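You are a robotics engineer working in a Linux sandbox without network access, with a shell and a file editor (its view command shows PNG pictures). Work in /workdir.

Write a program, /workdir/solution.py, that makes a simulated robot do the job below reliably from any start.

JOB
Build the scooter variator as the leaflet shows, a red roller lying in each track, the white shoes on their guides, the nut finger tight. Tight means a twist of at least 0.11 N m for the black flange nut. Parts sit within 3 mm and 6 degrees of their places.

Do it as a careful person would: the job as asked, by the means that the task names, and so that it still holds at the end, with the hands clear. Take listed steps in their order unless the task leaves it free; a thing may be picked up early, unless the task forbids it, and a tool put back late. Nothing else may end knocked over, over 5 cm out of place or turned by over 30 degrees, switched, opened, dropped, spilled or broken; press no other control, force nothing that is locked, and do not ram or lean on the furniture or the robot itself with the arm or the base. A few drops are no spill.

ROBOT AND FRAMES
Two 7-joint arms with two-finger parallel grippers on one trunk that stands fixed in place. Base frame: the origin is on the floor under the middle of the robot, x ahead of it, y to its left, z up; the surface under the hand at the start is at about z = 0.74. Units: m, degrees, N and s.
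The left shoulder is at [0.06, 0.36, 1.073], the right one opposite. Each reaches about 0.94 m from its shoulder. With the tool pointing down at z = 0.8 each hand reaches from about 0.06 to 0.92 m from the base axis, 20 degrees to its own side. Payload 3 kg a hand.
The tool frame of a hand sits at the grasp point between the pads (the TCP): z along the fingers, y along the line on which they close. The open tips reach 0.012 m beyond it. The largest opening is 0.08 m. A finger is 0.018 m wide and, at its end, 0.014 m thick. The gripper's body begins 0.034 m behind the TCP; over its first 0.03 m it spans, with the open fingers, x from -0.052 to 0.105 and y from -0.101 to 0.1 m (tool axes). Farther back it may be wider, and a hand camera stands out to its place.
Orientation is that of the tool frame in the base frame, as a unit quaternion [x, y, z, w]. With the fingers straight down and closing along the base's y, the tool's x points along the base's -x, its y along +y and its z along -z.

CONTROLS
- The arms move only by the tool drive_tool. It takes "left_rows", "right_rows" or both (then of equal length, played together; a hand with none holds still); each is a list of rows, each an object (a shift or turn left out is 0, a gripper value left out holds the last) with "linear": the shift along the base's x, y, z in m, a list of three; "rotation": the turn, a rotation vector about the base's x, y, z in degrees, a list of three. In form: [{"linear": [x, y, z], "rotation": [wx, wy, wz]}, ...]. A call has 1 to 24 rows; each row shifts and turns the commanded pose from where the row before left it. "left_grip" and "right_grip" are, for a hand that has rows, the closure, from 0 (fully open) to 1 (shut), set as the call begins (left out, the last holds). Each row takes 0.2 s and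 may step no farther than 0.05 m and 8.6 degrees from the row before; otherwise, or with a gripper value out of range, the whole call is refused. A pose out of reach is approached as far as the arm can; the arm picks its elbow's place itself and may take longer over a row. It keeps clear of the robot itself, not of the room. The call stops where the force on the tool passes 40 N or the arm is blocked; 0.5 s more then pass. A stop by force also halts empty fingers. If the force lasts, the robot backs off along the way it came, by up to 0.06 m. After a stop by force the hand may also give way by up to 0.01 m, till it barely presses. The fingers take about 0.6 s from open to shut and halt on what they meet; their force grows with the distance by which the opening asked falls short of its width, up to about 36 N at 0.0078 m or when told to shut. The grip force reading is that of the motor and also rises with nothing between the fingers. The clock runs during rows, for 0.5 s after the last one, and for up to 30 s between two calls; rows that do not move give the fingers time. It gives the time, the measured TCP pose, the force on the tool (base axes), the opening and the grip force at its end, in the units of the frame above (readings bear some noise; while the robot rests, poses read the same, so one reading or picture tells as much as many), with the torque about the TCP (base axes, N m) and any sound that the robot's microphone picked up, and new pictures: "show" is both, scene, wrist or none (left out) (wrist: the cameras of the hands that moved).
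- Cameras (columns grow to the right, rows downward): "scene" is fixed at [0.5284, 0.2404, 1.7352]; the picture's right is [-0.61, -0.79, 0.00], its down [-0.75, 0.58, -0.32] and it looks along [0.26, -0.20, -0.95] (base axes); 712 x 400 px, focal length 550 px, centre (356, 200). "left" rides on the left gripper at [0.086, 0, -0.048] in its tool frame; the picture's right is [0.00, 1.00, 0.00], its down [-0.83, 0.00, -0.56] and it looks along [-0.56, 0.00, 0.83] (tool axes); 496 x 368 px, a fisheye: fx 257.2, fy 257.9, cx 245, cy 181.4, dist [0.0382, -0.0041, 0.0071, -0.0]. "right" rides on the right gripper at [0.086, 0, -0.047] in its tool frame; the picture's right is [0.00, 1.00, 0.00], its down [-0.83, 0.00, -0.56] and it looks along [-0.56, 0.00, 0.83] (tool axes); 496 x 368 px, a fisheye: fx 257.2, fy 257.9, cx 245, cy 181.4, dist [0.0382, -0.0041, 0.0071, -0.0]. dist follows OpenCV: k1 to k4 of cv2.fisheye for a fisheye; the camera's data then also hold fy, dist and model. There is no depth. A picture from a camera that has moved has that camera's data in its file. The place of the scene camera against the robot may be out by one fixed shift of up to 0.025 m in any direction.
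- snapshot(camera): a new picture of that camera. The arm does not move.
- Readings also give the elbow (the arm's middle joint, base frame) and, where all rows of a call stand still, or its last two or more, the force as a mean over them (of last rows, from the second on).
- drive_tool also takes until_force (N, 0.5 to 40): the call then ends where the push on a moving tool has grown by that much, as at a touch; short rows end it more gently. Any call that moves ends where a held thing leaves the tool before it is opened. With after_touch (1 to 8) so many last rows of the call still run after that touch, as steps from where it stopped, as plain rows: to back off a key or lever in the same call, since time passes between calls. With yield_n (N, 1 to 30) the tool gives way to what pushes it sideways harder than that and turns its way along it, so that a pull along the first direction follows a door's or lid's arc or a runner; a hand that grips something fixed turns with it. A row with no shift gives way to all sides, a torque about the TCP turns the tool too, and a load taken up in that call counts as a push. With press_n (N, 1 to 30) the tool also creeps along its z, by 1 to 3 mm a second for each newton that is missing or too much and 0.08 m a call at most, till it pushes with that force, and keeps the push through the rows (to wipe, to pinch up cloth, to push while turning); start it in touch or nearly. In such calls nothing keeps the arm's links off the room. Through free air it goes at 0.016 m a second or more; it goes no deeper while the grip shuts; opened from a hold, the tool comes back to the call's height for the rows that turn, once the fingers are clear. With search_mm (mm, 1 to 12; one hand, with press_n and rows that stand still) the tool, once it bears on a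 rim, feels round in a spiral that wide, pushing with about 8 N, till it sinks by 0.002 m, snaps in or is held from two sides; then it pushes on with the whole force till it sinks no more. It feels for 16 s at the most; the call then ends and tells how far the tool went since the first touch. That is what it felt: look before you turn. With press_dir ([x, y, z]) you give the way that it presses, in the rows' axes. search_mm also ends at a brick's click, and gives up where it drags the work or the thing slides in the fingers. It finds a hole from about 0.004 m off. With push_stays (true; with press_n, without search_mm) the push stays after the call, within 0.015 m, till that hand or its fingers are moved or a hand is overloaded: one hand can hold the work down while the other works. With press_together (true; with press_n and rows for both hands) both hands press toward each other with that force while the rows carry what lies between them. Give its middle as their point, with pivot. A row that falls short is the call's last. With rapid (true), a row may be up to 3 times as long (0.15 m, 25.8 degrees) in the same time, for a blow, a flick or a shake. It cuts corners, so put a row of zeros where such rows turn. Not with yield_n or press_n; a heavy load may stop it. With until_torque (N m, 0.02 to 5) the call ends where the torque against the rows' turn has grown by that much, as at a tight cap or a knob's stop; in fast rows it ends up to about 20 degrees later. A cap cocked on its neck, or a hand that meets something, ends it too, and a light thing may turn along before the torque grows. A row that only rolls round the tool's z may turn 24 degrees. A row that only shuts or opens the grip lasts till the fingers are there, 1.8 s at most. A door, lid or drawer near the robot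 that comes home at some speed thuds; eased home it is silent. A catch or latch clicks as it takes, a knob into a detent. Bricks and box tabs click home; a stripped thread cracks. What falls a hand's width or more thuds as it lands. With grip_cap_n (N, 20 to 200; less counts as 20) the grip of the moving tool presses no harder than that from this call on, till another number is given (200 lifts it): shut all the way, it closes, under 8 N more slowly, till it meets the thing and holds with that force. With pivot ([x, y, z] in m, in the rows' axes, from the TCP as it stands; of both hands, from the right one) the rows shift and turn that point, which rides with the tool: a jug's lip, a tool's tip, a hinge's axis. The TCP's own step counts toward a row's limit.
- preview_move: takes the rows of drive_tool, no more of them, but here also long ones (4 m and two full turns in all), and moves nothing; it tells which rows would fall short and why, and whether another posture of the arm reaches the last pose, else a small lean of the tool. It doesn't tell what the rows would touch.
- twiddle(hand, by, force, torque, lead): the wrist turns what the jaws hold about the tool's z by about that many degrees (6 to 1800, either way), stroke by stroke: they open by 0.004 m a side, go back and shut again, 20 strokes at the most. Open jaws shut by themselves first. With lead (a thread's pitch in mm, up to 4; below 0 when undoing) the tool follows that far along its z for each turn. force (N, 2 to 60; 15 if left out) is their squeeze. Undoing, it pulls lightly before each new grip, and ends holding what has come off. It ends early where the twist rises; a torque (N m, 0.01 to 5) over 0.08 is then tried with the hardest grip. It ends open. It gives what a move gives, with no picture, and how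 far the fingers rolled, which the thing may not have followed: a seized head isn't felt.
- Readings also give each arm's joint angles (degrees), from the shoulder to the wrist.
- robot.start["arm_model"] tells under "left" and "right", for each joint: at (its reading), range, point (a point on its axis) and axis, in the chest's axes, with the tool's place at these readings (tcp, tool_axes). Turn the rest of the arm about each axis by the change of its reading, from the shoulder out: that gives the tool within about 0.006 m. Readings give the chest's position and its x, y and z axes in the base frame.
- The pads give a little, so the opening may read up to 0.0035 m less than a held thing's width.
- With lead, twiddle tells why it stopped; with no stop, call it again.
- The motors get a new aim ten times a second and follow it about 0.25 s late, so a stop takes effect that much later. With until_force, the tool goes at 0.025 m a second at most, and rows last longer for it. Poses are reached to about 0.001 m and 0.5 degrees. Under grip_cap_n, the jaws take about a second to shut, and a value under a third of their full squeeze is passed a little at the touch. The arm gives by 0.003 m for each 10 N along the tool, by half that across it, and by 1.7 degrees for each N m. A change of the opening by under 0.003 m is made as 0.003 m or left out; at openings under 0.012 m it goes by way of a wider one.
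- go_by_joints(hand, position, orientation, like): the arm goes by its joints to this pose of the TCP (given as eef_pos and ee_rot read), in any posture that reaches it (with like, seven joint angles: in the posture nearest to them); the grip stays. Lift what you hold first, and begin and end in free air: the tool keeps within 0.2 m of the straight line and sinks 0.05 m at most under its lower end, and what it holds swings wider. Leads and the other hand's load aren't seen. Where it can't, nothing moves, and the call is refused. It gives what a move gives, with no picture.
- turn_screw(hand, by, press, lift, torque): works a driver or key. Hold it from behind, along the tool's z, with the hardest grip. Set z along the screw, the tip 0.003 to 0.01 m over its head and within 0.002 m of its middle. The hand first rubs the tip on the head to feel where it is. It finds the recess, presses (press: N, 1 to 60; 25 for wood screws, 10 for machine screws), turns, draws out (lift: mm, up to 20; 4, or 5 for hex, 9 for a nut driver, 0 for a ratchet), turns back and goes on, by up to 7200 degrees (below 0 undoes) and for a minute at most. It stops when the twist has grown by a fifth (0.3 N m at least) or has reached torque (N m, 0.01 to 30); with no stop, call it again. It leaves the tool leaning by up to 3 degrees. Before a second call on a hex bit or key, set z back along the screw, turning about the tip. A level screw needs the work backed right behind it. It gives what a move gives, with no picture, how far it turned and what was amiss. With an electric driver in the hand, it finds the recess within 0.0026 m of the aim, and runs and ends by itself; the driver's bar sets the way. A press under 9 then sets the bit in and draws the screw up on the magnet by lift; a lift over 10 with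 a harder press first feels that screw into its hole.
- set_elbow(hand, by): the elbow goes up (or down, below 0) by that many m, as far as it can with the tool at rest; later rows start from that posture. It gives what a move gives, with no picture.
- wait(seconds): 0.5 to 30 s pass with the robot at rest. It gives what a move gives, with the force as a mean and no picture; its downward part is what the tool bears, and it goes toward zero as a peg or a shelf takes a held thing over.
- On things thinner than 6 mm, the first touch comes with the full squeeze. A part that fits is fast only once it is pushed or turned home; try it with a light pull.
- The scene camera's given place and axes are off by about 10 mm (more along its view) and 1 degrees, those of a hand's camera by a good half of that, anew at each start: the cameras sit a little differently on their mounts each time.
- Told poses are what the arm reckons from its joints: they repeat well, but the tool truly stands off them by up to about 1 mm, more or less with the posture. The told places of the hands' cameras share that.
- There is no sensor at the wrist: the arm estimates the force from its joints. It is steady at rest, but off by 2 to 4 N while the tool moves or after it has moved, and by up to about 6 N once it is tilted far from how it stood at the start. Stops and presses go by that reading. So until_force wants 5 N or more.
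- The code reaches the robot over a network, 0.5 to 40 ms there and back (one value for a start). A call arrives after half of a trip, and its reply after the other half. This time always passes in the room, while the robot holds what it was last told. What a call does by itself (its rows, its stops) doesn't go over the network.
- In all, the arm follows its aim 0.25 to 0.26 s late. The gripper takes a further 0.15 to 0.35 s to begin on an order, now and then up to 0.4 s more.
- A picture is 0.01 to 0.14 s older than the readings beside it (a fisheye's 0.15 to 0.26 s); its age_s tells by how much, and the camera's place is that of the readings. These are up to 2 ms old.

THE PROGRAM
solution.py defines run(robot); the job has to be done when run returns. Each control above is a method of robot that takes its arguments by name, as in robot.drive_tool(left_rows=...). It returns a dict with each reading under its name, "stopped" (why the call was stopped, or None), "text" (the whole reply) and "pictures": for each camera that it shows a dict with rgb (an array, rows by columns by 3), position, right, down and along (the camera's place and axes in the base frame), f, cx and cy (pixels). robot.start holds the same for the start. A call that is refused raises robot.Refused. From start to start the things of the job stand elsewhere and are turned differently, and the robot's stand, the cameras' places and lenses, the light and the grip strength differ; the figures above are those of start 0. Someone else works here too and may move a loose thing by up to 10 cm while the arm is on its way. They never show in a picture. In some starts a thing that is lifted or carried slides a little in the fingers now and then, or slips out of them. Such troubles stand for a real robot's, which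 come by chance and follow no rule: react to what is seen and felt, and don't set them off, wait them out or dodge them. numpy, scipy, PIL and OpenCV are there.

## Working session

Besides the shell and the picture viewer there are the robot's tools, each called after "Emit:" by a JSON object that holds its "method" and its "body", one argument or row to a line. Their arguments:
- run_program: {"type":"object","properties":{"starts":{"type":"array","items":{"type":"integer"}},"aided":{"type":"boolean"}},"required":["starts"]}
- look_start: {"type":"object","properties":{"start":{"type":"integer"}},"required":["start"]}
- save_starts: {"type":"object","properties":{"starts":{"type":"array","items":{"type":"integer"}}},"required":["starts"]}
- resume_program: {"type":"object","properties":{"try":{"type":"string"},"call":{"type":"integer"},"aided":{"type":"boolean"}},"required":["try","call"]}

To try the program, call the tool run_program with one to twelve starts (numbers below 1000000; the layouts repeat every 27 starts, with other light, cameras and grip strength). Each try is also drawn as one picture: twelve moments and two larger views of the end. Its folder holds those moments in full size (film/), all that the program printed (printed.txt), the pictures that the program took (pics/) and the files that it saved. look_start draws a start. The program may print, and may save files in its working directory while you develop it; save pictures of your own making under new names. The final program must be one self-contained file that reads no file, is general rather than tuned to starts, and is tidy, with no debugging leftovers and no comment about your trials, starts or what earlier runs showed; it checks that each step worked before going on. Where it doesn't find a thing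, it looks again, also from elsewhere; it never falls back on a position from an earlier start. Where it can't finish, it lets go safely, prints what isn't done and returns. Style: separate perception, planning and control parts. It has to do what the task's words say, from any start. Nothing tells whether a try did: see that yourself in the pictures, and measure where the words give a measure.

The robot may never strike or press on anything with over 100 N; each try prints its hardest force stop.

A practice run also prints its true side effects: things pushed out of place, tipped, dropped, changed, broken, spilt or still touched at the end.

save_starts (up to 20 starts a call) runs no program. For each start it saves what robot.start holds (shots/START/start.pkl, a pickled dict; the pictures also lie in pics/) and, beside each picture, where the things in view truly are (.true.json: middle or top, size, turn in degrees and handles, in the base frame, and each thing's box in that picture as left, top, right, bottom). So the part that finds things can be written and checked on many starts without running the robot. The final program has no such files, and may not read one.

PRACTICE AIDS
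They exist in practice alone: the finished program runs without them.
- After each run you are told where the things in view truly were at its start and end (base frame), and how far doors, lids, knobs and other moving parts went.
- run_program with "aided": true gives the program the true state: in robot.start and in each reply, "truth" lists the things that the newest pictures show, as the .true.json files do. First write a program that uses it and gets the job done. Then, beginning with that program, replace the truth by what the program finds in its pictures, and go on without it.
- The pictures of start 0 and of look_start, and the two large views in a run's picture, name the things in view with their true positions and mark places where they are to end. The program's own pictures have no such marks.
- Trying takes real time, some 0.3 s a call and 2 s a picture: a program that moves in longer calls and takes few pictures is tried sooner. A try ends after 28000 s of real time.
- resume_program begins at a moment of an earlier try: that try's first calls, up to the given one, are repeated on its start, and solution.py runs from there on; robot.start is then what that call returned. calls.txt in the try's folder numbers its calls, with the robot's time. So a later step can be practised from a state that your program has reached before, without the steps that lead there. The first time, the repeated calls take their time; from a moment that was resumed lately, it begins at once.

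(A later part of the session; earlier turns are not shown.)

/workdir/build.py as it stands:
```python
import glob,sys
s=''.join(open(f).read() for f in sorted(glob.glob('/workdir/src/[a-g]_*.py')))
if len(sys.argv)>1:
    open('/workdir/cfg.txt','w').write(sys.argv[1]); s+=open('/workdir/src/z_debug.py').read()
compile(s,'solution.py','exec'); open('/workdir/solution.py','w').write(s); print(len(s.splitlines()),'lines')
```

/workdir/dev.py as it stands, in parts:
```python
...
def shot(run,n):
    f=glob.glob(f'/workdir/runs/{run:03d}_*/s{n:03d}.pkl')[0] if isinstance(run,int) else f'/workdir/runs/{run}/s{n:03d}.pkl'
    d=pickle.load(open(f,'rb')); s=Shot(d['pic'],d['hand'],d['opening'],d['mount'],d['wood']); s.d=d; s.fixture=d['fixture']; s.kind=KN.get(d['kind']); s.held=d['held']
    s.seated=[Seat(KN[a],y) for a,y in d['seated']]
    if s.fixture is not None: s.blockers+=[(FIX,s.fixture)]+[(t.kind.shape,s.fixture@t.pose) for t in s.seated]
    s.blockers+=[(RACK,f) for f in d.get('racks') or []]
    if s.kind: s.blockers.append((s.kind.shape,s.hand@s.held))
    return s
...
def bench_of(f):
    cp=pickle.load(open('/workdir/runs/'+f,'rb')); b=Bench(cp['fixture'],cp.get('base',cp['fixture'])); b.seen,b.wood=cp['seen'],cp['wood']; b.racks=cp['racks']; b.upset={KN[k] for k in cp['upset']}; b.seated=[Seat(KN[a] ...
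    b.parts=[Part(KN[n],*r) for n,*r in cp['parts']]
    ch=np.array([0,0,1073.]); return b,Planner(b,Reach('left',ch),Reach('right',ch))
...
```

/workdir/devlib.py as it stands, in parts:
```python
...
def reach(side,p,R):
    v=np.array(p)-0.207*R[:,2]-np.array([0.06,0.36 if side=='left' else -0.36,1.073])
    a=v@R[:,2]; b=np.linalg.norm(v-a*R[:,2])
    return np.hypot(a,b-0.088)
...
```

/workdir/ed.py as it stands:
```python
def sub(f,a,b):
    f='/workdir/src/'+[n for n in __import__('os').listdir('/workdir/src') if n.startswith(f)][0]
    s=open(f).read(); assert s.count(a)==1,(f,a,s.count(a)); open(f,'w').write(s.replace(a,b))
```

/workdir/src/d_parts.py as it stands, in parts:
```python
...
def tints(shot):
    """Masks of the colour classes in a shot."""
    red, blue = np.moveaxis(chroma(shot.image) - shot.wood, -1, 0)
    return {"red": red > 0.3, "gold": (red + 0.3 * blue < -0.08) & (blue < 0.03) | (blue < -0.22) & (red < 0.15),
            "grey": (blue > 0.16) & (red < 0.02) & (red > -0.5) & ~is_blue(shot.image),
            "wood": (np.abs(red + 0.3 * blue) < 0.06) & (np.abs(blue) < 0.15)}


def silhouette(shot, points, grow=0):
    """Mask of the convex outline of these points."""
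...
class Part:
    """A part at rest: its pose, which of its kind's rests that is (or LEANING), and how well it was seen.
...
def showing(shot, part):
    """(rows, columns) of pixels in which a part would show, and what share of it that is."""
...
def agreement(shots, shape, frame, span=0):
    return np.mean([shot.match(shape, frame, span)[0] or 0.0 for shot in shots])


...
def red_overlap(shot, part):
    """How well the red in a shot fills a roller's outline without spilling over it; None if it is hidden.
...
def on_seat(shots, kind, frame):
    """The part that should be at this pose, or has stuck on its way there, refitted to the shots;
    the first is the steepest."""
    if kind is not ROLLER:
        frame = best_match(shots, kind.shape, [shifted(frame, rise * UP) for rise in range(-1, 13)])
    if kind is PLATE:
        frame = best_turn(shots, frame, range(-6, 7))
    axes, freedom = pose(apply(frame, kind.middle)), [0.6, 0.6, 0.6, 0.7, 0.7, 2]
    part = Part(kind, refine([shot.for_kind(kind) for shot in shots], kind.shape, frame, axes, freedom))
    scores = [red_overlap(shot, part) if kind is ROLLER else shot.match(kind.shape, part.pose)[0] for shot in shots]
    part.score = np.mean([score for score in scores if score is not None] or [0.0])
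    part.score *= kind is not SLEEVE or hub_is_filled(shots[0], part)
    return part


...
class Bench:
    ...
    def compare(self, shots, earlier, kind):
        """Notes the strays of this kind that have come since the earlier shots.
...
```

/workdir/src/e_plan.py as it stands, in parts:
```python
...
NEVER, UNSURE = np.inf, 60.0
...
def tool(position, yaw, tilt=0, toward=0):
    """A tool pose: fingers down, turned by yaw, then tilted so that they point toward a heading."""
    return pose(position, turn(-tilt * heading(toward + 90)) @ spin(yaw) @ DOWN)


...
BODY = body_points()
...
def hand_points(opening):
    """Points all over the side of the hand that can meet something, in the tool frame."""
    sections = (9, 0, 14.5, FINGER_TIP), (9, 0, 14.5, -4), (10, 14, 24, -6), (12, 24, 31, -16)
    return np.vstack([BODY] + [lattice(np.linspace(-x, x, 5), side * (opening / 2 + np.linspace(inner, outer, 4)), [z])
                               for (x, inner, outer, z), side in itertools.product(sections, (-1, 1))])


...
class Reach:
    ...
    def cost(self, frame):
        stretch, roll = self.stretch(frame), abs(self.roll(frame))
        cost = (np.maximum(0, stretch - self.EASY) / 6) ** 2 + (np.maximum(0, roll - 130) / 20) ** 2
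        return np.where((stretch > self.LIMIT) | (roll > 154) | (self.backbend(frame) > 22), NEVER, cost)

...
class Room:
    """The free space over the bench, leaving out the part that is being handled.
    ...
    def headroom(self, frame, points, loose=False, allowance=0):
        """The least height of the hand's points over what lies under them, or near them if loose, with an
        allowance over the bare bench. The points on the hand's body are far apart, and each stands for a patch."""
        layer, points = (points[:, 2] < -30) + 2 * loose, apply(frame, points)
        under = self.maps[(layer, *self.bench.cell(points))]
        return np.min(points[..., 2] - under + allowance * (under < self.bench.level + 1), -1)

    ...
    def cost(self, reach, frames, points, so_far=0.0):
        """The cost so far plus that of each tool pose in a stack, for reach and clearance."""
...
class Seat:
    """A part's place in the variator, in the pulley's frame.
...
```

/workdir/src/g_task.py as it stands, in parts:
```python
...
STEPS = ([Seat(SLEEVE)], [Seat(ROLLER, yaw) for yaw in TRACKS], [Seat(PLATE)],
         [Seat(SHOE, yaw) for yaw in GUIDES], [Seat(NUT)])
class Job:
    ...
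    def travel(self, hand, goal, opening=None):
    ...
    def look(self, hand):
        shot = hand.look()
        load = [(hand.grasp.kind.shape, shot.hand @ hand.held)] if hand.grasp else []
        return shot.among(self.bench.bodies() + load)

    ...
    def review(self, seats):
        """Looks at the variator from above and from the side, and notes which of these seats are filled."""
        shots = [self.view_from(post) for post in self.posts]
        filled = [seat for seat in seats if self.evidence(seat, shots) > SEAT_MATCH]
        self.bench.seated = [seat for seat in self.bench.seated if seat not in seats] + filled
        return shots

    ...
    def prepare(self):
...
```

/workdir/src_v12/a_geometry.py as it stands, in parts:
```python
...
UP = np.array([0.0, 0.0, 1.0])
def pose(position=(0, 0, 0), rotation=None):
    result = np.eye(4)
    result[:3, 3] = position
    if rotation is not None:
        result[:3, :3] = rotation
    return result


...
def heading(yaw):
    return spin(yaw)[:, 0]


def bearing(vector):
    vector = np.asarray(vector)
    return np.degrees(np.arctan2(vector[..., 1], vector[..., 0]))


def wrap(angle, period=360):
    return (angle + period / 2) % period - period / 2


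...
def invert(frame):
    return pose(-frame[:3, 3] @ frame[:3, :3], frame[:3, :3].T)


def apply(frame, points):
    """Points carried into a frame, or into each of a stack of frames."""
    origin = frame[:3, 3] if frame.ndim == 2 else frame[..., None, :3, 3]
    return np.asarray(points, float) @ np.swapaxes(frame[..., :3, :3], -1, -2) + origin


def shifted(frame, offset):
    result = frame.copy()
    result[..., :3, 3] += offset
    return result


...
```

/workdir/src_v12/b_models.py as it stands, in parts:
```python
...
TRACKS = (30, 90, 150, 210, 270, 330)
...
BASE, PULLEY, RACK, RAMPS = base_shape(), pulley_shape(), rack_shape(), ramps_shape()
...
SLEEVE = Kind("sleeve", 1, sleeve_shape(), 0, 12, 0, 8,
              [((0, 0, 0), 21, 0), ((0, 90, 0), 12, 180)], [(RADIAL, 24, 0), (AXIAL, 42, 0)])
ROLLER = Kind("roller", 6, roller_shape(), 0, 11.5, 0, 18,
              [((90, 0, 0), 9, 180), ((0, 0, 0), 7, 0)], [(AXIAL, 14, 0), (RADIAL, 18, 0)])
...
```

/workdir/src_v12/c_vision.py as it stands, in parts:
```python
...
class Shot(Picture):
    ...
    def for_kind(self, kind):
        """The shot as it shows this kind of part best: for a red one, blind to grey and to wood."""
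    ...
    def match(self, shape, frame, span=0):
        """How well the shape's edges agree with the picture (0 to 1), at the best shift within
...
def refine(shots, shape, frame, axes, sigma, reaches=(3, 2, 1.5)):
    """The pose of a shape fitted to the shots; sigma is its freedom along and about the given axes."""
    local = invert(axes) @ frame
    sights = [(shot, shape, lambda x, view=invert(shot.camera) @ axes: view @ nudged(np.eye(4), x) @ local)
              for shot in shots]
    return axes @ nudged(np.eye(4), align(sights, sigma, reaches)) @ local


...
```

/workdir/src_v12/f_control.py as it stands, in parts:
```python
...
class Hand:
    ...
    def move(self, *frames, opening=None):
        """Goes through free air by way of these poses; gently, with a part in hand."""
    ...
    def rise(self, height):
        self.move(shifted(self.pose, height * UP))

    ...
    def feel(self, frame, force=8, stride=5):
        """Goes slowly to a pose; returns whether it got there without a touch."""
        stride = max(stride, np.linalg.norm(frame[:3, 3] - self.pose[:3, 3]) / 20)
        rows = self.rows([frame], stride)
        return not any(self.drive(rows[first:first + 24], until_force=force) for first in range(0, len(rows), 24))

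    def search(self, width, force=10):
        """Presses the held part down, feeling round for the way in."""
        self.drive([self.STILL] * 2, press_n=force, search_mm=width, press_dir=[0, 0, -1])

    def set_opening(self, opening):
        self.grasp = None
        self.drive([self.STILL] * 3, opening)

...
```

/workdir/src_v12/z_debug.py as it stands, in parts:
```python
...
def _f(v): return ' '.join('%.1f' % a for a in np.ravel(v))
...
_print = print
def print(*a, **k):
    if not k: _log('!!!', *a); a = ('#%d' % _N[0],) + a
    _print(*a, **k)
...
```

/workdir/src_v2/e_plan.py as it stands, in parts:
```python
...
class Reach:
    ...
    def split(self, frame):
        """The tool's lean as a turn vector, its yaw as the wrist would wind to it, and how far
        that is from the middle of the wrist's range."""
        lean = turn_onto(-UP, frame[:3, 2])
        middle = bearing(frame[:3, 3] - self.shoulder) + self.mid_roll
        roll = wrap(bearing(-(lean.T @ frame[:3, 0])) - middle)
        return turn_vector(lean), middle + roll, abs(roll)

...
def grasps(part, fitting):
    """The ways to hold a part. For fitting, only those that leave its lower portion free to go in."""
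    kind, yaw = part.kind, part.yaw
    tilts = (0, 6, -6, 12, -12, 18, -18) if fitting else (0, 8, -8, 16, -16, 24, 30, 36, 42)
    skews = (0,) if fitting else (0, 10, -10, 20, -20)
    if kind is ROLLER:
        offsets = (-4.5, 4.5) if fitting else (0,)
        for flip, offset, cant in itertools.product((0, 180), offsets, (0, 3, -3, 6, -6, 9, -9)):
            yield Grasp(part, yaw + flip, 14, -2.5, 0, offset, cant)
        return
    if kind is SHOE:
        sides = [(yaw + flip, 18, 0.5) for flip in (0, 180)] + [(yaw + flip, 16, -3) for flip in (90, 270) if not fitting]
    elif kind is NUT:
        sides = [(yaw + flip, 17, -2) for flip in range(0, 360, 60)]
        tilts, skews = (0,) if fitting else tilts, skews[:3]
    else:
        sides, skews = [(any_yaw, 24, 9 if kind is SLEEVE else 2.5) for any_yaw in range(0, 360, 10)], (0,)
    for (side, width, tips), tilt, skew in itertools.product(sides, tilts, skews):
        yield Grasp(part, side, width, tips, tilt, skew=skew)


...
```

```bash
cd /workdir; grep -n "evidence\|!!!" runs/054_start90/log.txt | tail -30; ls runs/054_start90; cat hook9.py; cat t55.py
```

```text
14: evidence roller 30 2 0.07
15: evidence roller 90 2 -0.17
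16: evidence roller 150 2 -0.17
17: evidence roller 210 2 -0.17
18: evidence roller 270 2 -0.17
19: evidence roller 330 2 -0.28
35: evidence roller 30 2 0.25
36: evidence roller 90 2 -0.17
37: evidence roller 150 2 -0.17
38: evidence roller 210 2 -0.17
39: evidence roller 270 2 -0.17
40: evidence roller 330 2 -0.28
56: evidence roller 30 2 0.52
57: evidence roller 90 2 -0.21
58: evidence roller 150 2 -0.17
59: evidence roller 210 2 -0.17
60: evidence roller 270 2 -0.17
61: evidence roller 330 2 -0.31
calls.txt
cp104.pkl
film
film.png
log.txt
pics
printed.txt
s108.pkl
s110.pkl
s112.pkl
s120.pkl
s122.pkl
s130.pkl
s132.pkl
solution.py
def hook(job):
    job.prepare(); hand = job.fitter; fx = job.bench.fixture
    def stray():
        s = [p for p in job.bench.parts if p.stray]
        _print('stray', *[_f(apply(invert(fx), p.middle)) + ' axis ' + ' '.join('%.2f' % a for a in p.pose[:3, 2] * np.sign(p.pose[2, 2])) for p in s], 'seated', len(job.bench.seated))
        return s and s[0]
    for length, press in _CFG['modes']:
        p = stray()
        if not p: break
        loc = apply(invert(fx), p.middle); yaw = min(TRACKS, key=lambda y: abs(wrap(y - bearing(loc)))); r, t = fx[:3, :3] @ heading(yaw), fx[:3, :3] @ heading(yaw + 90)
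        lean = np.sign(p.pose[:3, 2] @ t * p.pose[2, 2])
        c = fx[:3, 3] + 24.5 * r - t * lean * length / 2
        f = min([tool(c + 62 * UP, bearing(r) + k) for k in (0, 180)], key=lambda f: hand.reach.cost(f))
        job.travel(hand, shifted(f, 45 * UP), 0); hand.move(shifted(f, 14 * UP)); hand.feel(f, 5, 2.5)
        z0 = hand.pose[2, 3] - fx[2, 3] - 12
        hand.drive([{'linear': (t * lean * 0.001).tolist()}] * length + [Hand.STILL] * 2, press_n=press)
        _print(length, press, 'touch %.1f end %.1f' % (z0, hand.pose[2, 3] - fx[2, 3] - 12))
        hand.rise(45); job.bench.compare(job.review(STEPS[1]), job.reference, ROLLER)
    stray(); raise SystemExit
from dev import *
import sys
# t55.py run n... : close crops of the pulley
ims=[]
for n in sys.argv[2:]:
    s=shot(sys.argv[1],int(n)); c=s.pixels(apply(s.fixture,(0,0,50))); r=62*s.sharpness(apply(s.fixture,(0,0,50))); k=165/r
    im=cv2.warpAffine(np.ascontiguousarray(s.rgb[:,:,::-1]),np.array([[-k,0,165+k*c[0]],[0,-k,165+k*c[1]]]),(330,330),flags=cv2.INTER_CUBIC)
    cv2.putText(im,n,(4,14),0,0.5,(0,255,255)); ims.append(im)
sheet(ims,4)
```

```bash
cd /workdir; python t55.py 054_start90 108 110 112 120 122 130 132; cat dev.py; cat t59.py t60.py; grep -h "evidence roller" runs/05[0-3]_start90/log.txt | awk '$5>-0.1'
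```

```text
import glob,pickle,json,time
exec(''.join(open(f).read() for f in sorted(glob.glob('/workdir/src/[a-g]_*.py'))))
np.set_printoptions(precision=2,suppress=True,linewidth=170)
def load(f,mount=None):
    d=pickle.load(open(f,'rb')); s=Shot(d['pic'],pose(d['p']*1000,d['R']),d['w']*1000,mount); s.truth=d.get('truth'); s.name=f; return s
def overlay(shot,items,size=400,pad=10,g=0.7):
    tr=[shot.trace(sh,invert(shot.camera)@fr)[1] for sh,fr in items]; uv=np.vstack(tr)
    if not len(uv): return np.zeros((size,size,3),np.uint8)
    c=(uv.min(0)+uv.max(0))/2; half=(uv.max(0)-uv.min(0)).max()/2+pad; k=size/2/half
    M=np.array([[-k,0,size/2+k*c[0]],[0,-k,size/2+k*c[1]]])
    im=cv2.warpAffine(np.ascontiguousarray(shot.rgb[:,:,::-1]),M,(size,size),flags=cv2.INTER_CUBIC); im=(255*(im/255.)**g).astype(np.uint8)
    for t,col in zip(tr,itertools.cycle([(0,255,0),(255,0,255),(0,255,255),(255,255,0)])):
        for p in t: cv2.circle(im,tuple(int(round(a)) for a in M@[*p,1]),1,col,-1)
    return im
def sheet(ims,cols,f='/workdir/tmp/a.png'):
    ims=list(ims)
    while len(ims)%cols: ims.append(ims[0]*0)
    cv2.imwrite(f,np.vstack([np.hstack(ims[i:i+cols]) for i in range(0,len(ims),cols)]))
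KN={k.name:k for k in KINDS}; FIX=fixture_shape(0)
def shot(run,n):
    f=glob.glob(f'/workdir/runs/{run:03d}_*/s{n:03d}.pkl')[0] if isinstance(run,int) else f'/workdir/runs/{run}/s{n:03d}.pkl'
    d=pickle.load(open(f,'rb')); s=Shot(d['pic'],d['hand'],d['opening'],d['mount'],d['wood']); s.d=d; s.fixture=d['fixture']; s.kind=KN.get(d['kind']); s.held=d['held']
    s.seated=[Seat(KN[a],y) for a,y in d['seated']]
    if s.fixture is not None: s.blockers+=[(FIX,s.fixture)]+[(t.kind.shape,s.fixture@t.pose) for t in s.seated]
    s.blockers+=[(RACK,f) for f in d.get('racks') or []]
    if s.kind: s.blockers.append((s.kind.shape,s.hand@s.held))
    return s
def rel(a,b): return ' '.join('%.2f'%v for v in a[:3,3]-b[:3,3])+' / '+' '.join('%.2f'%v for v in turn_vector(a[:3,:3]@b[:3,:3].T))
def bench_of(f):
    cp=pickle.load(open('/workdir/runs/'+f,'rb')); b=Bench(cp['fixture'],cp.get('base',cp['fixture'])); b.seen,b.wood=cp['seen'],cp['wood']; b.racks=cp['racks']; b.upset={KN[k] for k in cp['upset']}; b.seated=[Seat(KN[a],y) for a,y in cp['seated']]
    b.parts=[Part(KN[n],*r) for n,*r in cp['parts']]
    ch=np.array([0,0,1073.]); return b,Planner(b,Reach('left',ch),Reach('right',ch))
def hmap(b,without=None,f='/workdir/tmp/a.png'):
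    h=np.maximum(*b.heights(without)); im=np.zeros(h.shape+(3,),np.uint8); im[b.seen]=(60,60,60); im[b.wood]=(60,110,150)
    im[h>0]=np.c_[np.clip(100+2*h[h>0],0,255),np.clip(h[h>0],0,255),0*h[h>0]]
    cv2.imwrite(f,cv2.resize(im[::-1,::-1],None,fx=1.5,fy=1.5,interpolation=cv2.INTER_NEAREST))
from dev import *
import sys,re,os
# re-run compare at each "recover" that ended with a stray
for run in sys.argv[1:]:
    d=f'/workdir/runs/{run}'; L=open(d+'/log.txt').read().split('\n')
    cps=sorted(glob.glob(d+'/cp*.pkl')); refs=None
    for f in cps:
        cp=pickle.load(open(f,'rb'))
        if cp['refs'] is not None: refs=cp['refs']
        if cp['tag']!='fit' or not any(p[4] for p in cp['parts']) or refs is None: continue
        n=cp['n']; ns=[int(x[-7:-4]) for x in sorted(glob.glob(d+'/s[0-9]*.pkl')) if int(x[-7:-4])<=n][-2:]
        if not ns or ns[-1]!=n: continue
        b,P=bench_of(f'{run}/'+os.path.basename(f)); old=[p for p in b.parts if p.stray]; kind=old[0].kind
        shots=[shot(run,k) for k in ns]
        for s in shots: s.hand=b.fixture@invert(refine([s],b.shape,b.fixture,b.fixture@pose((0,0,50)),[1,1,.7,.15,.15,.3]))@s.hand
        R=[Shot.__new__(Shot) for _ in refs]
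        for s,x in zip(R,refs): s.__dict__.update(x)
        t0=time.time(); b.compare(shots,R,kind)
        tr=[np.array(t['centre'])*1e3 for s in shots for t in (s.d['truth'] or []) if kind.name.split()[-1] in t['name']]
        def show(p): return '%s %d %.2f err %s'%(p.kind.name,p.rest,p.score,min((t-p.middle for t in tr),key=np.linalg.norm).round(1) if tr else '')
        print(run,n,'%.0fs'%(time.time()-t0),'OLD',*map(show,old),'NEW',*[show(p)+' '+str(p.pose[:3,2]) for p in b.parts if p.stray],flush=True)
        if len(sys.argv)==2 and n>200: break
from dev import *
import sys
for a in sys.argv[1:]:
    run,cp=a.split(':'); b,P=bench_of(f'{run}/cp{int(cp):03d}.pkl')
    for p in b.parts:
        if not p.stray: continue
        for k in range(4):
            t0=time.time(); m=P.pushing(p)
            if not m: print(a,None); break
            d=m.end[:3,3]-m.start[:3,3]; print(a,k,m.reach.side,'%.0fs yaw %.0f len %.0f'%(time.time()-t0,bearing(d),np.linalg.norm(d)),m.start[:3,2]); P.letdowns.append((p.middle,m.start))
 evidence roller 30 2 0.25
 evidence roller 90 2 0.00
 evidence roller 150 2 0.00
 evidence roller 210 2 0.00
 evidence roller 270 2 0.00
 evidence roller 30 2 -0.07
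 evidence roller 90 2 0.00
 evidence roller 150 2 0.00
 evidence roller 210 2 0.00
 evidence roller 270 2 0.00
 evidence roller 330 2 -0.05
 evidence roller 30 2 -0.07
 evidence roller 90 2 0.00
 evidence roller 150 2 0.00
 evidence roller 210 2 0.00
 evidence roller 270 2 0.00
 evidence roller 330 2 -0.04
 evidence roller 90 2 0.00
 evidence roller 150 2 0.00
 evidence roller 210 2 0.00
 evidence roller 270 2 0.00
 evidence roller 330 2 -0.02
 evidence roller 30 2 -0.06
 evidence roller 90 2 0.00
 evidence roller 150 2 0.00
 evidence roller 210 2 0.00
 evidence roller 270 2 0.00
 evidence roller 330 2 -0.06
 evidence roller 30 2 -0.04
 evidence roller 90 2 0.00
 evidence roller 150 2 0.00
 evidence roller 210 2 0.00
 evidence roller 270 2 0.00
 evidence roller 330 2 -0.06
 evidence roller 30 2 -0.08
 evidence roller 90 2 0.00
 evidence roller 150 2 0.00
 evidence roller 210 2 0.00
 evidence roller 270 2 0.00
 evidence roller 330 2 -0.05
 evidence roller 30 2 -0.09
 evidence roller 90 2 0.00
 evidence roller 150 2 0.00
 evidence roller 210 2 0.00
 evidence roller 270 2 0.00
 evidence roller 330 2 -0.05
 evidence roller 90 2 0.00
 evidence roller 150 2 0.00
 evidence roller 210 2 0.00
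 evidence roller 270 2 0.00
 evidence roller 330 2 -0.03
 evidence roller 90 2 0.00
 evidence roller 150 2 0.00
 evidence roller 210 2 0.00
 evidence roller 270 2 0.00
 evidence roller 330 2 -0.02
 evidence roller 90 2 0.00
 evidence roller 150 2 0.00
 evidence roller 210 2 0.00
 evidence roller 270 2 0.00
 evidence roller 330 2 -0.03
 evidence roller 30 2 -0.05
 evidence roller 90 2 0.00
 evidence roller 150 2 0.00
 evidence roller 210 2 0.00
 evidence roller 270 2 0.00
 evidence roller 330 2 -0.05
 evidence roller 90 2 0.00
 evidence roller 150 2 0.00
 evidence roller 210 2 0.00
 evidence roller 270 2 0.00
 evidence roller 330 2 0.00
 evidence roller 30 2 -0.09
 evidence roller 90 2 0.00
 evidence roller 150 2 0.00
 evidence roller 210 2 0.00
 evidence roller 270 2 0.00
 evidence roller 330 2 -0.04
 evidence roller 90 2 0.00
 evidence roller 150 2 0.00
 evidence roller 210 2 0.00
 evidence roller 270 2 0.00
 evidence roller 330 2 -0.05
 evidence roller 90 2 0.00
 evidence roller 150 2 0.00
 evidence roller 210 2 0.00
 evidence roller 270 2 0.00
 evidence roller 330 2 -0.05
 evidence roller 30 2 0.32
 evidence roller 90 2 0.00
 evidence roller 150 2 0.00
 evidence roller 210 2 0.00
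 evidence roller 270 2 0.00
 evidence roller 30 2 -0.09
 evidence roller 90 2 0.00
 evidence roller 150 2 0.00
 evidence roller 210 2 0.00
 evidence roller 270 2 0.00
 evidence roller 330 2 -0.04
 evidence roller 90 2 0.00
 evidence roller 150 2 0.00
 evidence roller 210 2 0.00
 evidence roller 270 2 0.00
 evidence roller 330 2 -0.04
 evidence roller 30 2 0.64
 evidence roller 90 2 -0.02
 evidence roller 150 2 0.00
 evidence roller 210 2 0.00
 evidence roller 270 2 0.00
 evidence roller 90 1 0.93
 evidence roller 150 1 0.93
 evidence roller 210 1 0.99
 evidence roller 270 1 0.00
 evidence roller 270 2 0.90
 evidence roller 330 1 0.25
 evidence roller 330 2 0.40
 evidence roller 90 2 0.95
 evidence roller 150 2 0.84
 evidence roller 210 2 0.78
 evidence roller 270 2 0.91
 evidence roller 330 2 0.40
 evidence roller 90 2 0.95
 evidence roller 150 2 0.84
 evidence roller 210 2 0.78
 evidence roller 270 2 0.89
 evidence roller 330 2 0.59
 evidence roller 90 2 0.94
 evidence roller 150 2 0.84
 evidence roller 210 2 0.79
 evidence roller 270 2 0.90
 evidence roller 330 2 0.63
 evidence roller 90 2 0.94
 evidence roller 150 2 0.81
 evidence roller 210 2 0.80
 evidence roller 270 2 0.89
 evidence roller 330 2 0.43
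 evidence roller 90 2 0.94
 evidence roller 150 2 0.84
 evidence roller 210 2 0.77
 evidence roller 270 2 0.89
 evidence roller 330 2 0.44
 evidence roller 30 2 0.28
 evidence roller 90 2 0.00
 evidence roller 150 2 0.00
 evidence roller 210 2 0.00
 evidence roller 270 2 0.00
 evidence roller 30 2 0.85
 evidence roller 90 2 -0.00
 evidence roller 150 2 0.00
 evidence roller 210 2 0.00
 evidence roller 270 2 0.00
 evidence roller 30 2 0.28
 evidence roller 90 2 0.00
 evidence roller 150 2 0.00
 evidence roller 210 2 0.00
 evidence roller 270 2 0.00
 evidence roller 30 2 0.25
 evidence roller 90 2 0.00
 evidence roller 150 2 0.00
 evidence roller 210 2 0.00
 evidence roller 270 2 0.00
 evidence roller 330 2 -0.08
 evidence roller 30 2 0.46
 evidence roller 90 2 0.00
 evidence roller 150 2 0.00
 evidence roller 210 2 0.00
 evidence roller 270 2 0.00
 evidence roller 30 2 0.55
 evidence roller 90 2 -0.00
 evidence roller 150 2 0.00
 evidence roller 210 2 0.00
 evidence roller 270 2 0.00
```

View /workdir/tmp/a.png

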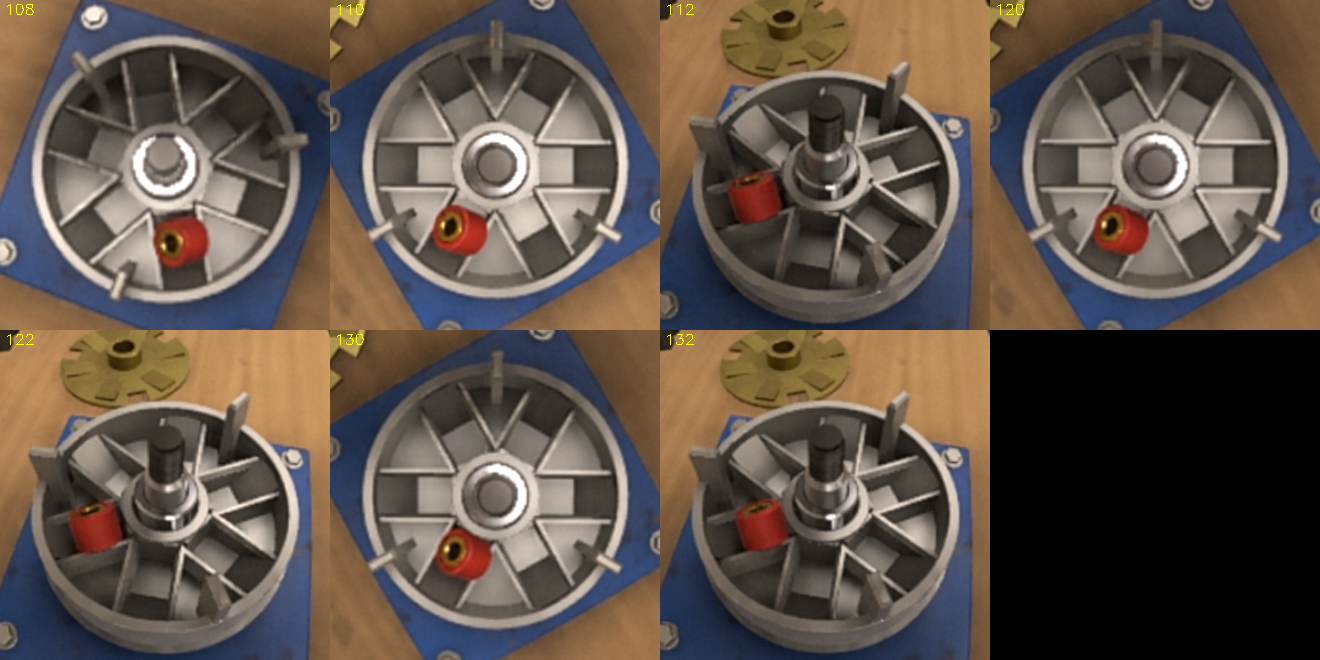

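```bash
cd /workdir; cat > t61.py <<'E'
from dev import *
import sys,re,os
from multiprocessing import Pool
def job(run):
    L=open(f'/workdir/runs/{run}/log.txt').read().split('\n'); out=[]; shots=[]; done=set()
    for l in L:
        m=re.match(r'\s+#(\d+) l 1 show=wrist',l)
        if m: shots.append(int(m.group(1)))
        m=re.match(r' evidence roller (\d+) (\d) (-?[\d.]+)',l)
        if m and float(m.group(3))>0.05:
            ns=shots[-int(m.group(2)):]; yaw=int(m.group(1))
            S=[shot(run,n) for n in ns]; fx=S[0].fixture; seat=Seat(ROLLER,yaw)
            for s in S: s.hand=fx@invert(refine([s],FIX if 0 else PULLEY,fx,fx@pose((0,0,50)),[1,1,.7,.15,.15,.3]))@s.hand
            fr=fx@seat.pose
            part=Part(ROLLER,refine([s.for_kind(ROLLER) for s in S],ROLLER.shape,fr,pose(apply(fr,ROLLER.middle)),[.6,.6,.6,.7,.7,2]))
            tr=[np.array(t['centre'])*1e3 for s in S for t in (s.d['truth'] or []) if 'roller' in t['name']]
            z=min(tr,key=lambda t:np.linalg.norm(t-part.middle))[2] if tr else 0
            sc=[red_overlap(s,part) for s in S]
            px,sh=showing(S[0],part); red=tints(S[0])['red']
            hull=silhouette(S[0],part.points,3); gold=(tints(S[0])['gold']&hull).sum()/hull.sum()
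            out.append((run,ns[0],yaw,len(ns),z,[None if a is None else round(a+.17,2) for a in sc],round(gold,3),round(agreement(S[:1],ROLLER.shape,part.pose),2),m.group(3)))
    return out
if __name__=='__main__':
    runs=[os.path.basename(d) for a in sys.argv[1:] for d in sorted(glob.glob('/workdir/runs/'+a+'_*'))]
    R=sum(Pool(6).map(job,runs),[]); pickle.dump(R,open('tmp/t61.pkl','wb'))
    for n in (1,2):
        ok=[r for r in R if r[3]==n and 776<r[4]<780]
        print(n,len(ok),'first',np.percentile([r[5][0] or 0 for r in ok],[0,1,5,50]),'gold',np.percentile([r[6] for r in ok],[50,95,99,100]),'edge',np.percentile([r[7] for r in ok],[0,1,5,50]))
        for r in sorted(ok,key=lambda r:r[5][0] or 0)[:4]: print('  ',r)
    for r in R:
        if not 776<r[4]<780: print(r)
E
nproc; time python t61.py 048 049 050 051 052 053 054
```

```text
2
1 62 first [0.92 0.93 0.93 0.97] gold [0. 0. 0. 0.] edge [0.63 0.65 0.67 0.72]
   ('048_start85', 121, 150, 1, np.float64(778.0), [np.float64(0.92)], np.float64(0.0), np.float64(0.72), '0.92')
   ('048_start81', 105, 90, 1, np.float64(778.0), [np.float64(0.93)], np.float64(0.0), np.float64(0.7), '0.93')
   ('051_start90', 222, 90, 1, np.float64(778.0), [np.float64(0.93)], np.float64(0.0), np.float64(0.67), '0.93')
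   ('051_start90', 242, 150, 1, np.float64(778.0), [np.float64(0.93)], np.float64(0.0), np.float64(0.66), '0.93')
2 135 first [0.79 0.79 0.82 0.89] gold [0. 0. 0. 0.] edge [0.42 0.42 0.44 0.49]
   ('048_start85', 189, 210, 2, np.float64(778.0), [np.float64(0.79), None], np.float64(0.0), np.float64(0.5), '0.78')
   ('048_start86', 193, 210, 2, np.float64(778.0), [np.float64(0.79), None], np.float64(0.0), np.float64(0.5), '0.79')
   ('048_start85', 189, 150, 2, np.float64(778.0), [np.float64(0.8), np.float64(0.76)], np.float64(0.0), np.float64(0.54), '0.78')
   ('048_start67', 192, 150, 2, np.float64(778.0), [np.float64(0.81), np.float64(0.65)], np.float64(0.0), np.float64(0.45), '0.74')
('049_start90', 110, 30, 2, np.float64(785.0), [np.float64(-0.05), np.float64(0.51)], np.float64(0.127), np.float64(0.09), '0.24')
('050_start90', 110, 30, 2, np.float64(785.0), [np.float64(-0.04), np.float64(0.51)], np.float64(0.131), np.float64(0.15), '0.25')
('051_start90', 110, 30, 2, np.float64(785.0), [np.float64(0.07), np.float64(0.59)], np.float64(0.135), np.float64(0.17), '0.32')
('051_start90', 197, 30, 2, np.float64(785.0), [np.float64(0.42), np.float64(0.85)], np.float64(0.107), np.float64(0.1), '0.64')
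('051_start90', 323, 330, 1, np.float64(785.0), [np.float64(0.25)], np.float64(0.091), np.float64(0.16), '0.25')
('051_start90', 325, 330, 2, np.float64(785.0), [np.float64(0.22), np.float64(0.59)], np.float64(0.1), np.float64(0.23), '0.40')
('051_start90', 333, 330, 2, np.float64(785.0), [np.float64(0.15), np.float64(0.51)], np.float64(0.119), np.float64(0.19), '0.40')
('051_start90', 348, 330, 2, np.float64(785.0), [np.float64(0.49), np.float64(0.68)], np.float64(0.093), np.float64(0.17), '0.59')
('051_start90', 365, 330, 2, np.float64(785.0), [np.float64(0.42), np.float64(0.74)], np.float64(0.126), np.float64(0.25), '0.63')
('051_start90', 380, 330, 2, np.float64(785.0), [np.float64(0.26), np.float64(0.56)], np.float64(0.011), np.float64(0.13), '0.43')
('051_start90', 400, 330, 2, np.float64(785.0), [np.float64(0.35), np.float64(0.51)], np.float64(0.035), np.float64(0.02), '0.44')
('052_start90', 110, 30, 2, np.float64(785.0), [np.float64(0.04), np.float64(0.52)], np.float64(0.135), np.float64(0.14), '0.28')
('053_start90', 110, 30, 2, 0, [np.float64(-0.0), np.float64(0.53)], np.float64(0.148), np.float64(0.14), '0.28')
('053_start90', 119, 30, 2, 0, [np.float64(-0.05), np.float64(0.55)], np.float64(0.114), np.float64(0.2), '0.25')
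('053_start90', 129, 30, 2, 0, [np.float64(0.16), np.float64(0.69)], np.float64(0.111), np.float64(0.2), '0.46')
('053_start90', 139, 30, 2, 0, [np.float64(0.27), np.float64(0.83)], np.float64(0.1), np.float64(0.11), '0.55')
('054_start90', 110, 30, 2, np.float64(785.0), [np.float64(-0.04), np.float64(0.51)], np.float64(0.128), np.float64(0.11), '0.07')
('054_start90', 120, 30, 2, np.float64(785.0), [np.float64(0.17), np.float64(0.68)], np.float64(0.115), np.float64(0.16), '0.25')
('054_start90', 130, 30, 2, np.float64(785.0), [np.float64(0.53), np.float64(0.85)], np.float64(0.094), np.float64(0.13), '0.52')
real	0m15.296s
user	0m26.641s
sys	0m0.618s
```

```bash
cd /workdir; python - <<'E'
from ed import sub
sub('d','''    scores = [red_overlap(shot, part) if kind is ROLLER else shot.match(kind.shape, part.pose)[0] for shot in shots]
''','''    if kind is ROLLER:
        scores = [red_overlap(shots[0], part)]
    else:
        scores = [shot.match(kind.shape, part.pose)[0] for shot in shots]
''')
E
cat > hook10.py <<'E'
def hook(job):
    job.prepare(); hand = job.fitter; fx = job.bench.fixture
    def stray():
        s = [p for p in job.bench.parts if p.stray]
        _print('stray', *[_f(apply(invert(fx), p.middle)) + ' axis ' + ' '.join('%.2f' % a for a in p.pose[:3, 2] * np.sign(p.pose[2, 2])) for p in s], 'seated', len(job.bench.seated))
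        return s and s[0]
    for off, tilt, quarter, width, press in _CFG['modes']:
        p = stray()
        if not p: break
        loc = apply(invert(fx), p.middle); yaw = min(TRACKS, key=lambda y: abs(wrap(y - bearing(loc)))); r, t = fx[:3, :3] @ heading(yaw), fx[:3, :3] @ heading(yaw + 90)
        out = t * np.sign(p.pose[:3, 2] @ t * p.pose[2, 2])
        c = fx[:3, 3] + 26 * r + out * off + 44 * UP
        fs = []
        for k in (quarter, quarter + 180):
            f = tool((0, 0, 0), bearing(out) + k, tilt, bearing(out)); pts = apply(f, hand_points(0)[len(BODY):]); low = pts[pts[:, 2] < pts[:, 2].min() + 0.2].mean(0)
            fs.append(shifted(f, c - low))
        f = min(fs, key=lambda f: hand.reach.cost(f)); _print('cost', hand.reach.cost(f), Room(job.bench, p).headroom(f, hand_points(0)))
        job.travel(hand, shifted(f, 55 * UP), 0); hand.move(shifted(f, 16 * UP)); hand.feel(f, 5, 2.5)
        z0 = hand.pose[2, 3] - f[2, 3] + 44
        hand.search(width, press)
        _print(off, tilt, 'touch %.1f end %.1f' % (z0, hand.pose[2, 3] - f[2, 3] + 44))
        hand.rise(45); job.bench.compare(job.review(STEPS[1]), job.reference, ROLLER)
    stray(); raise SystemExit
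E
python build.py "{'cp':'runs/049_start90/cp104.pkl','hook':'hook10.py','modes':[(6.5,20,90,3,8),(7.5,20,90,3,8),(5.5,20,90,4,8)]}"
```

```text
2487 lines
```

Emit:
{"method": "resume_program", "body": {
  "try": "049_start90",
  "call": 104,
  "aided": true
}}

```text
start 90: the program crashed; ended at 233 s after 10 calls; force stops 1, the hardest at 40 N; side effects: none; picture: runs/055_start90/film.png
truly, at the start (base frame, m): pulley sleeve middle [0.662, -0.08, 0.761], turned -66.0 degrees; ramp plate middle [0.838, -0.074, 0.747], turned -93.0 degrees; red roller weight middle [0.755, 0.38, 0.757], turned -90.0 degrees; red roller weight middle [0.749, 0.306, 0.757], turned -90.0 degrees; red roller weight middle [0.755, 0.28, 0.757], turned -90.0 degrees; red roller weight middle [0.853, 0.358, 0.757], turned -90.0 degrees; red roller weight middle [0.855, 0.33, 0.757], turned -90.0 degrees; red roller weight middle [0.855, 0.28, 0.757], turned -90.0 degrees; white guide shoe middle [0.891, -0.186, 0.749], turned -5.0 degrees; white guide shoe middle [0.649, -0.201, 0.749], turned 13.0 degrees; white guide shoe middle [0.77, -0.168, 0.749], turned -23.0 degrees; black flange nut middle [0.812, -0.278, 0.746], turned -117.0 degrees
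truly, at the end (base frame, m): pulley sleeve middle [0.785, 0.06, 0.773], turned 8.0 degrees; ramp plate middle [0.838, -0.074, 0.747], turned -93.0 degrees; red roller weight middle [0.81, 0.075, 0.785], turned -109.0 degrees; red roller weight middle [0.749, 0.306, 0.757], turned -90.0 degrees; red roller weight middle [0.755, 0.28, 0.757], turned -90.0 degrees; red roller weight middle [0.853, 0.358, 0.757], turned -90.0 degrees; red roller weight middle [0.855, 0.33, 0.757], turned -90.0 degrees; red roller weight middle [0.855, 0.28, 0.757], turned -90.0 degrees; white guide shoe middle [0.891, -0.186, 0.749], turned -5.0 degrees; white guide shoe middle [0.649, -0.201, 0.749], turned 13.0 degrees; white guide shoe middle [0.77, -0.168, 0.749], turned -23.0 degrees; black flange nut middle [0.812, -0.278, 0.746], turned -117.0 degrees; leaflet middle [1.05, 0.148, 0.873], turned -78.0 degrees; black damper rubber middle [0.685, -0.492, 0.754], turned -90.0 degrees; black damper rubber middle [0.685, -0.577, 0.754], turned -90.0 degrees; black damper rubber middle [0.81, -0.492, 0.754], turned -90.0 degrees
stray 24.8 15.2 42.7 axis 0.40 -0.65 0.65 seated 1
cost 0.0 -16.84071097353558
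Traceback (most recent call last):
  File "solution.py", line 2482, in run
    try: hook(job)
         ~~~~^^^^^
  File "<string>", line 18, in hook
  File "solution.py", line 1805, in move
    raise Setback(f"the {self.side} hand was stopped on its way")
<run_path>.Setback: the left hand was stopped on its way
```

```bash
cd /workdir; cat > t62.py <<'E'
from dev import *
b,P=bench_of('049_start90/cp104.pkl'); fx=b.fixture
print([(s.kind.name,s.yaw) for s in b.seated])
def cands(b,reach,yaw,side,off,radius,z):
    fx=b.fixture; r,t=fx[:3,:3]@heading(yaw),fx[:3,:3]@heading(yaw+90); out=side*t; axis=(out+UP)/2**.5
    c=fx[:3,3]+radius*r+off*out+z*UP
    leans=[(0,0)]+list(itertools.product((10,20,30),range(0,360,30))); keys=[(y,*l) for y in range(0,360,10) for l in leans]
    res=[]
    for opening in (0,20,40,80):
        fr=np.array([tool((0,0,0),bearing(r)+y,a,bearing(r)+w) for y,a,w in keys]); H=hand_points(opening)[len(BODY):]
        for fs in (1,-1):
            pts=apply(fr,H if opening==0 else H[H[:,1]*fs>0]); d=pts@axis; w=d<d.min(1,keepdims=True)+.5
            sup=(pts*w[...,None]).sum(1)/w.sum(1)[:,None]; f=shifted(fr,c-sup)
            room=Room(b); h=room.headroom(f,hand_points(opening)); h=np.minimum(h,room.headroom(f,hand_points(opening),True)+30); rc=reach.cost(f)
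            ok=(h>0)&(rc<NEVER); res.append((opening,fs,int(ok.sum()),[keys[k] for k in np.nonzero(ok)[0][:3]]))
    return res
for seated in ([],[90,330]):
  b.seated=[Seat(SLEEVE)]+[Seat(ROLLER,y) for y in seated]
  for side in (-1,1):
    for radius in (26,29):
      print(seated,side,radius,*[(o,n,k[:2]) for o,fs,n,k in cands(b,P.fitter,30,side,6.5,radius,44) if fs==1])
E
python t62.py
```

```text
[('sleeve', 0)]
[] -1 26 (0, 0, []) (20, 1, [(290, 20, 270)]) (40, 2, [(260, 30, 240), (290, 20, 270)]) (80, 9, [(210, 10, 0), (210, 10, 30)])
[] -1 29 (0, 0, []) (20, 0, []) (40, 2, [(270, 30, 240), (280, 30, 240)]) (80, 4, [(270, 30, 240), (280, 20, 270)])
[] 1 26 (0, 17, [(20, 20, 30), (30, 20, 30)]) (20, 11, [(120, 0, 0), (130, 0, 0)]) (40, 45, [(40, 10, 0), (40, 10, 330)]) (80, 102, [(0, 20, 0), (10, 20, 0)])
[] 1 29 (0, 20, [(10, 20, 30), (20, 20, 30)]) (20, 14, [(120, 0, 0), (120, 10, 0)]) (40, 40, [(40, 10, 0), (50, 10, 0)]) (80, 97, [(120, 10, 0), (120, 10, 240)])
[90, 330] -1 26 (0, 0, []) (20, 1, [(290, 20, 270)]) (40, 2, [(260, 30, 240), (290, 20, 270)]) (80, 7, [(210, 30, 240), (220, 20, 270)])
[90, 330] -1 29 (0, 0, []) (20, 0, []) (40, 2, [(270, 30, 240), (280, 30, 240)]) (80, 3, [(270, 30, 240), (280, 30, 240)])
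[90, 330] 1 26 (0, 1, [(240, 30, 330)]) (20, 3, [(180, 10, 60), (180, 20, 30)]) (40, 8, [(180, 10, 30), (180, 10, 60)]) (80, 18, [(0, 20, 0), (10, 20, 0)])
[90, 330] 1 29 (0, 2, [(10, 20, 30), (190, 20, 30)]) (20, 0, []) (40, 15, [(40, 10, 0), (50, 10, 0)]) (80, 48, [(170, 10, 0), (190, 10, 150)])
```

```bash
cd /workdir; cat > hook10.py <<'E'
def hook(job):
    job.prepare(); hand = job.fitter; fx = job.bench.fixture
    def stray():
        s = [p for p in job.bench.parts if p.stray]
        _print('stray', *[_f(apply(invert(fx), p.middle)) + ' axis ' + ' '.join('%.2f' % a for a in p.pose[:3, 2] * np.sign(p.pose[2, 2])) for p in s], 'seated', len(job.bench.seated))
        return s and s[0]
    for off, width, press in _CFG['modes']:
        p = stray()
        if not p: break
        loc = apply(invert(fx), p.middle); yaw = min(TRACKS, key=lambda y: abs(wrap(y - bearing(loc)))); r, t = fx[:3, :3] @ heading(yaw), fx[:3, :3] @ heading(yaw + 90)
        out = t * np.sign(p.pose[:3, 2] @ t * p.pose[2, 2]); axis = (out + UP) / 2 ** .5
        c = fx[:3, 3] + np.hypot(*loc[:2]) * r + out * off + 44 * UP
        keys = [(y, *l) for y in range(0, 360, 10) for l in [(0, 0)] + list(itertools.product((10, 20, 30), range(0, 360, 30)))]
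        fr = np.array([tool((0, 0, 0), bearing(r) + y, a, bearing(r) + w) for y, a, w in keys]); H = hand_points(80)[len(BODY):]
        pts = apply(fr, H[H[:, 1] > 0]); d = pts @ axis; w = d < d.min(1, keepdims=True) + .5
        fr = shifted(fr, c - (pts * w[..., None]).sum(1) / w.sum(1)[:, None]); room = Room(job.bench, p, 1)
        costs = np.array([k[1] for k in keys]) / 10
        for dx, dy in ((0, 0), (2, 0), (-2, 0), (0, 2), (0, -2)):
            costs = costs + np.minimum(room.cost(hand.reach, shifted(fr, (dx, dy, 0)), hand_points(80)), 1000 if dx == dy else 10)
        f = fr[costs.argmin()]; _print('cost %.1f' % costs.min(), keys[costs.argmin()])
        if costs.min() > 1000: break
        job.travel(hand, shifted(f, 55 * UP), 80); hand.move(shifted(f, 35 * UP)); hand.feel(f, 5, 2.5)
        z0 = hand.pose[2, 3] - f[2, 3] + 44
        hand.search(width, press)
        _print(off, 'touch %.1f end %.1f' % (z0, hand.pose[2, 3] - f[2, 3] + 44))
        hand.rise(45); job.bench.compare(job.review(STEPS[1]), job.reference, ROLLER)
    stray(); raise SystemExit
E
python build.py "{'cp':'runs/049_start90/cp104.pkl','hook':'hook10.py','modes':[(6.5,3,8),(8,3,8),(5,4,8)]}"
```

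```text
2487 lines
```

Emit:
{"method": "resume_program", "body": {
  "try": "049_start90",
  "call": 104,
  "aided": true
}}

```text
start 90: the program ran to its end; ended at 321 s after 37 calls; force stops 0; side effects: none; picture: runs/056_start90/film.png
truly, at the start (base frame, m): pulley sleeve middle [0.662, -0.08, 0.761], turned -66.0 degrees; ramp plate middle [0.838, -0.074, 0.747], turned -93.0 degrees; red roller weight middle [0.755, 0.38, 0.757], turned -90.0 degrees; red roller weight middle [0.749, 0.306, 0.757], turned -90.0 degrees; red roller weight middle [0.755, 0.28, 0.757], turned -90.0 degrees; red roller weight middle [0.853, 0.358, 0.757], turned -90.0 degrees; red roller weight middle [0.855, 0.33, 0.757], turned -90.0 degrees; red roller weight middle [0.855, 0.28, 0.757], turned -90.0 degrees; white guide shoe middle [0.891, -0.186, 0.749], turned -5.0 degrees; white guide shoe middle [0.649, -0.201, 0.749], turned 13.0 degrees; white guide shoe middle [0.77, -0.168, 0.749], turned -23.0 degrees; black flange nut middle [0.812, -0.278, 0.746], turned -117.0 degrees
truly, at the end (base frame, m): pulley sleeve middle [0.785, 0.06, 0.773], turned 8.0 degrees; ramp plate middle [0.838, -0.074, 0.747], turned -93.0 degrees; red roller weight middle [0.81, 0.077, 0.785], turned -118.0 degrees; red roller weight middle [0.749, 0.306, 0.757], turned -90.0 degrees; red roller weight middle [0.755, 0.28, 0.757], turned -90.0 degrees; red roller weight middle [0.853, 0.358, 0.757], turned -90.0 degrees; red roller weight middle [0.855, 0.33, 0.757], turned -90.0 degrees; red roller weight middle [0.855, 0.28, 0.757], turned -90.0 degrees; white guide shoe middle [0.891, -0.186, 0.749], turned -5.0 degrees; white guide shoe middle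 [0.649, -0.201, 0.749], turned 13.0 degrees; white guide shoe middle [0.77, -0.168, 0.749], turned -23.0 degrees; black flange nut middle [0.812, -0.278, 0.746], turned -117.0 degrees; leaflet middle [1.05, 0.148, 0.873], turned -78.0 degrees; black damper rubber middle [0.685, -0.492, 0.754], turned -90.0 degrees; black damper rubber middle [0.685, -0.577, 0.754], turned -90.0 degrees; black damper rubber middle [0.81, -0.492, 0.754], turned -90.0 degrees
stray 24.8 15.2 42.8 axis 0.40 -0.65 0.65 seated 1
cost 14.0 (270, 30, 240)
6.5 touch 43.1 end 40.7
stray 24.5 16.6 44.0 axis 0.42 -0.77 0.48 seated 1
cost 22.0 (270, 30, 240)
8 touch 43.2 end 39.5
stray 24.9 17.2 45.6 axis 0.41 -0.75 0.51 seated 1
cost 21.0 (270, 30, 240)
5 touch 44.1 end 33.9
stray 25.0 16.8 43.7 axis 0.42 -0.79 0.45 seated 1
```

```bash
cd /workdir; cat > hook10.py <<'E'
def hook(job):
    job.prepare(); hand = job.fitter; fx = job.bench.fixture
    def stray():
        s = [p for p in job.bench.parts if p.stray]
        _print('stray', *[_f(apply(invert(fx), p.middle)) + ' axis ' + ' '.join('%.2f' % a for a in p.pose[:3, 2] * np.sign(p.pose[2, 2])) for p in s], 'seated', len(job.bench.seated))
        return s and s[0]
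    for mode, opening, off, radius in _CFG['modes']:
        p = stray()
        if not p: break
        loc = apply(invert(fx), p.middle); yaw = min(TRACKS, key=lambda y: abs(wrap(y - bearing(loc)))); r, t = fx[:3, :3] @ heading(yaw), fx[:3, :3] @ heading(yaw + 90)
        out = t * np.sign(p.pose[:3, 2] @ t * p.pose[2, 2])
        c = fx[:3, 3] + radius * r + out * (off - opening / 2) + (40 + 12) * UP
        f = min([tool(c, bearing(r) + k) for k in (0, 180)], key=lambda f: hand.reach.cost(f))
        job.travel(hand, shifted(f, 55 * UP), opening); hand.move(shifted(f, 20 * UP)); hand.feel(f, 5, 2.5)
        tips = lambda: hand.pose[2, 3] - fx[2, 3] - 12
        z0 = tips()
        if mode == 'pinch':
            hand.set_opening(0); w = hand.opening; z1 = tips(); hand.feel(shifted(hand.pose, 25 * UP), 15); hand.look()
            _print(mode, 'touch %.1f shut %.1f w %.1f lifted w %.1f' % (z0, z1, w, hand.opening))
            if hand.opening > 5: raise SystemExit
        else:
            hand.search(mode, 8); _print(mode, opening, off, 'touch %.1f end %.1f' % (z0, tips()))
        hand.rise(45); job.bench.compare(job.review(STEPS[1]), job.reference, ROLLER)
    stray(); raise SystemExit
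E
python build.py "{'cp':'runs/049_start90/cp104.pkl','hook':'hook10.py','modes':[('pinch',32,15,24.5),(3,20,6,24),(3,20,7,24)]}"
```

```text
2487 lines
```

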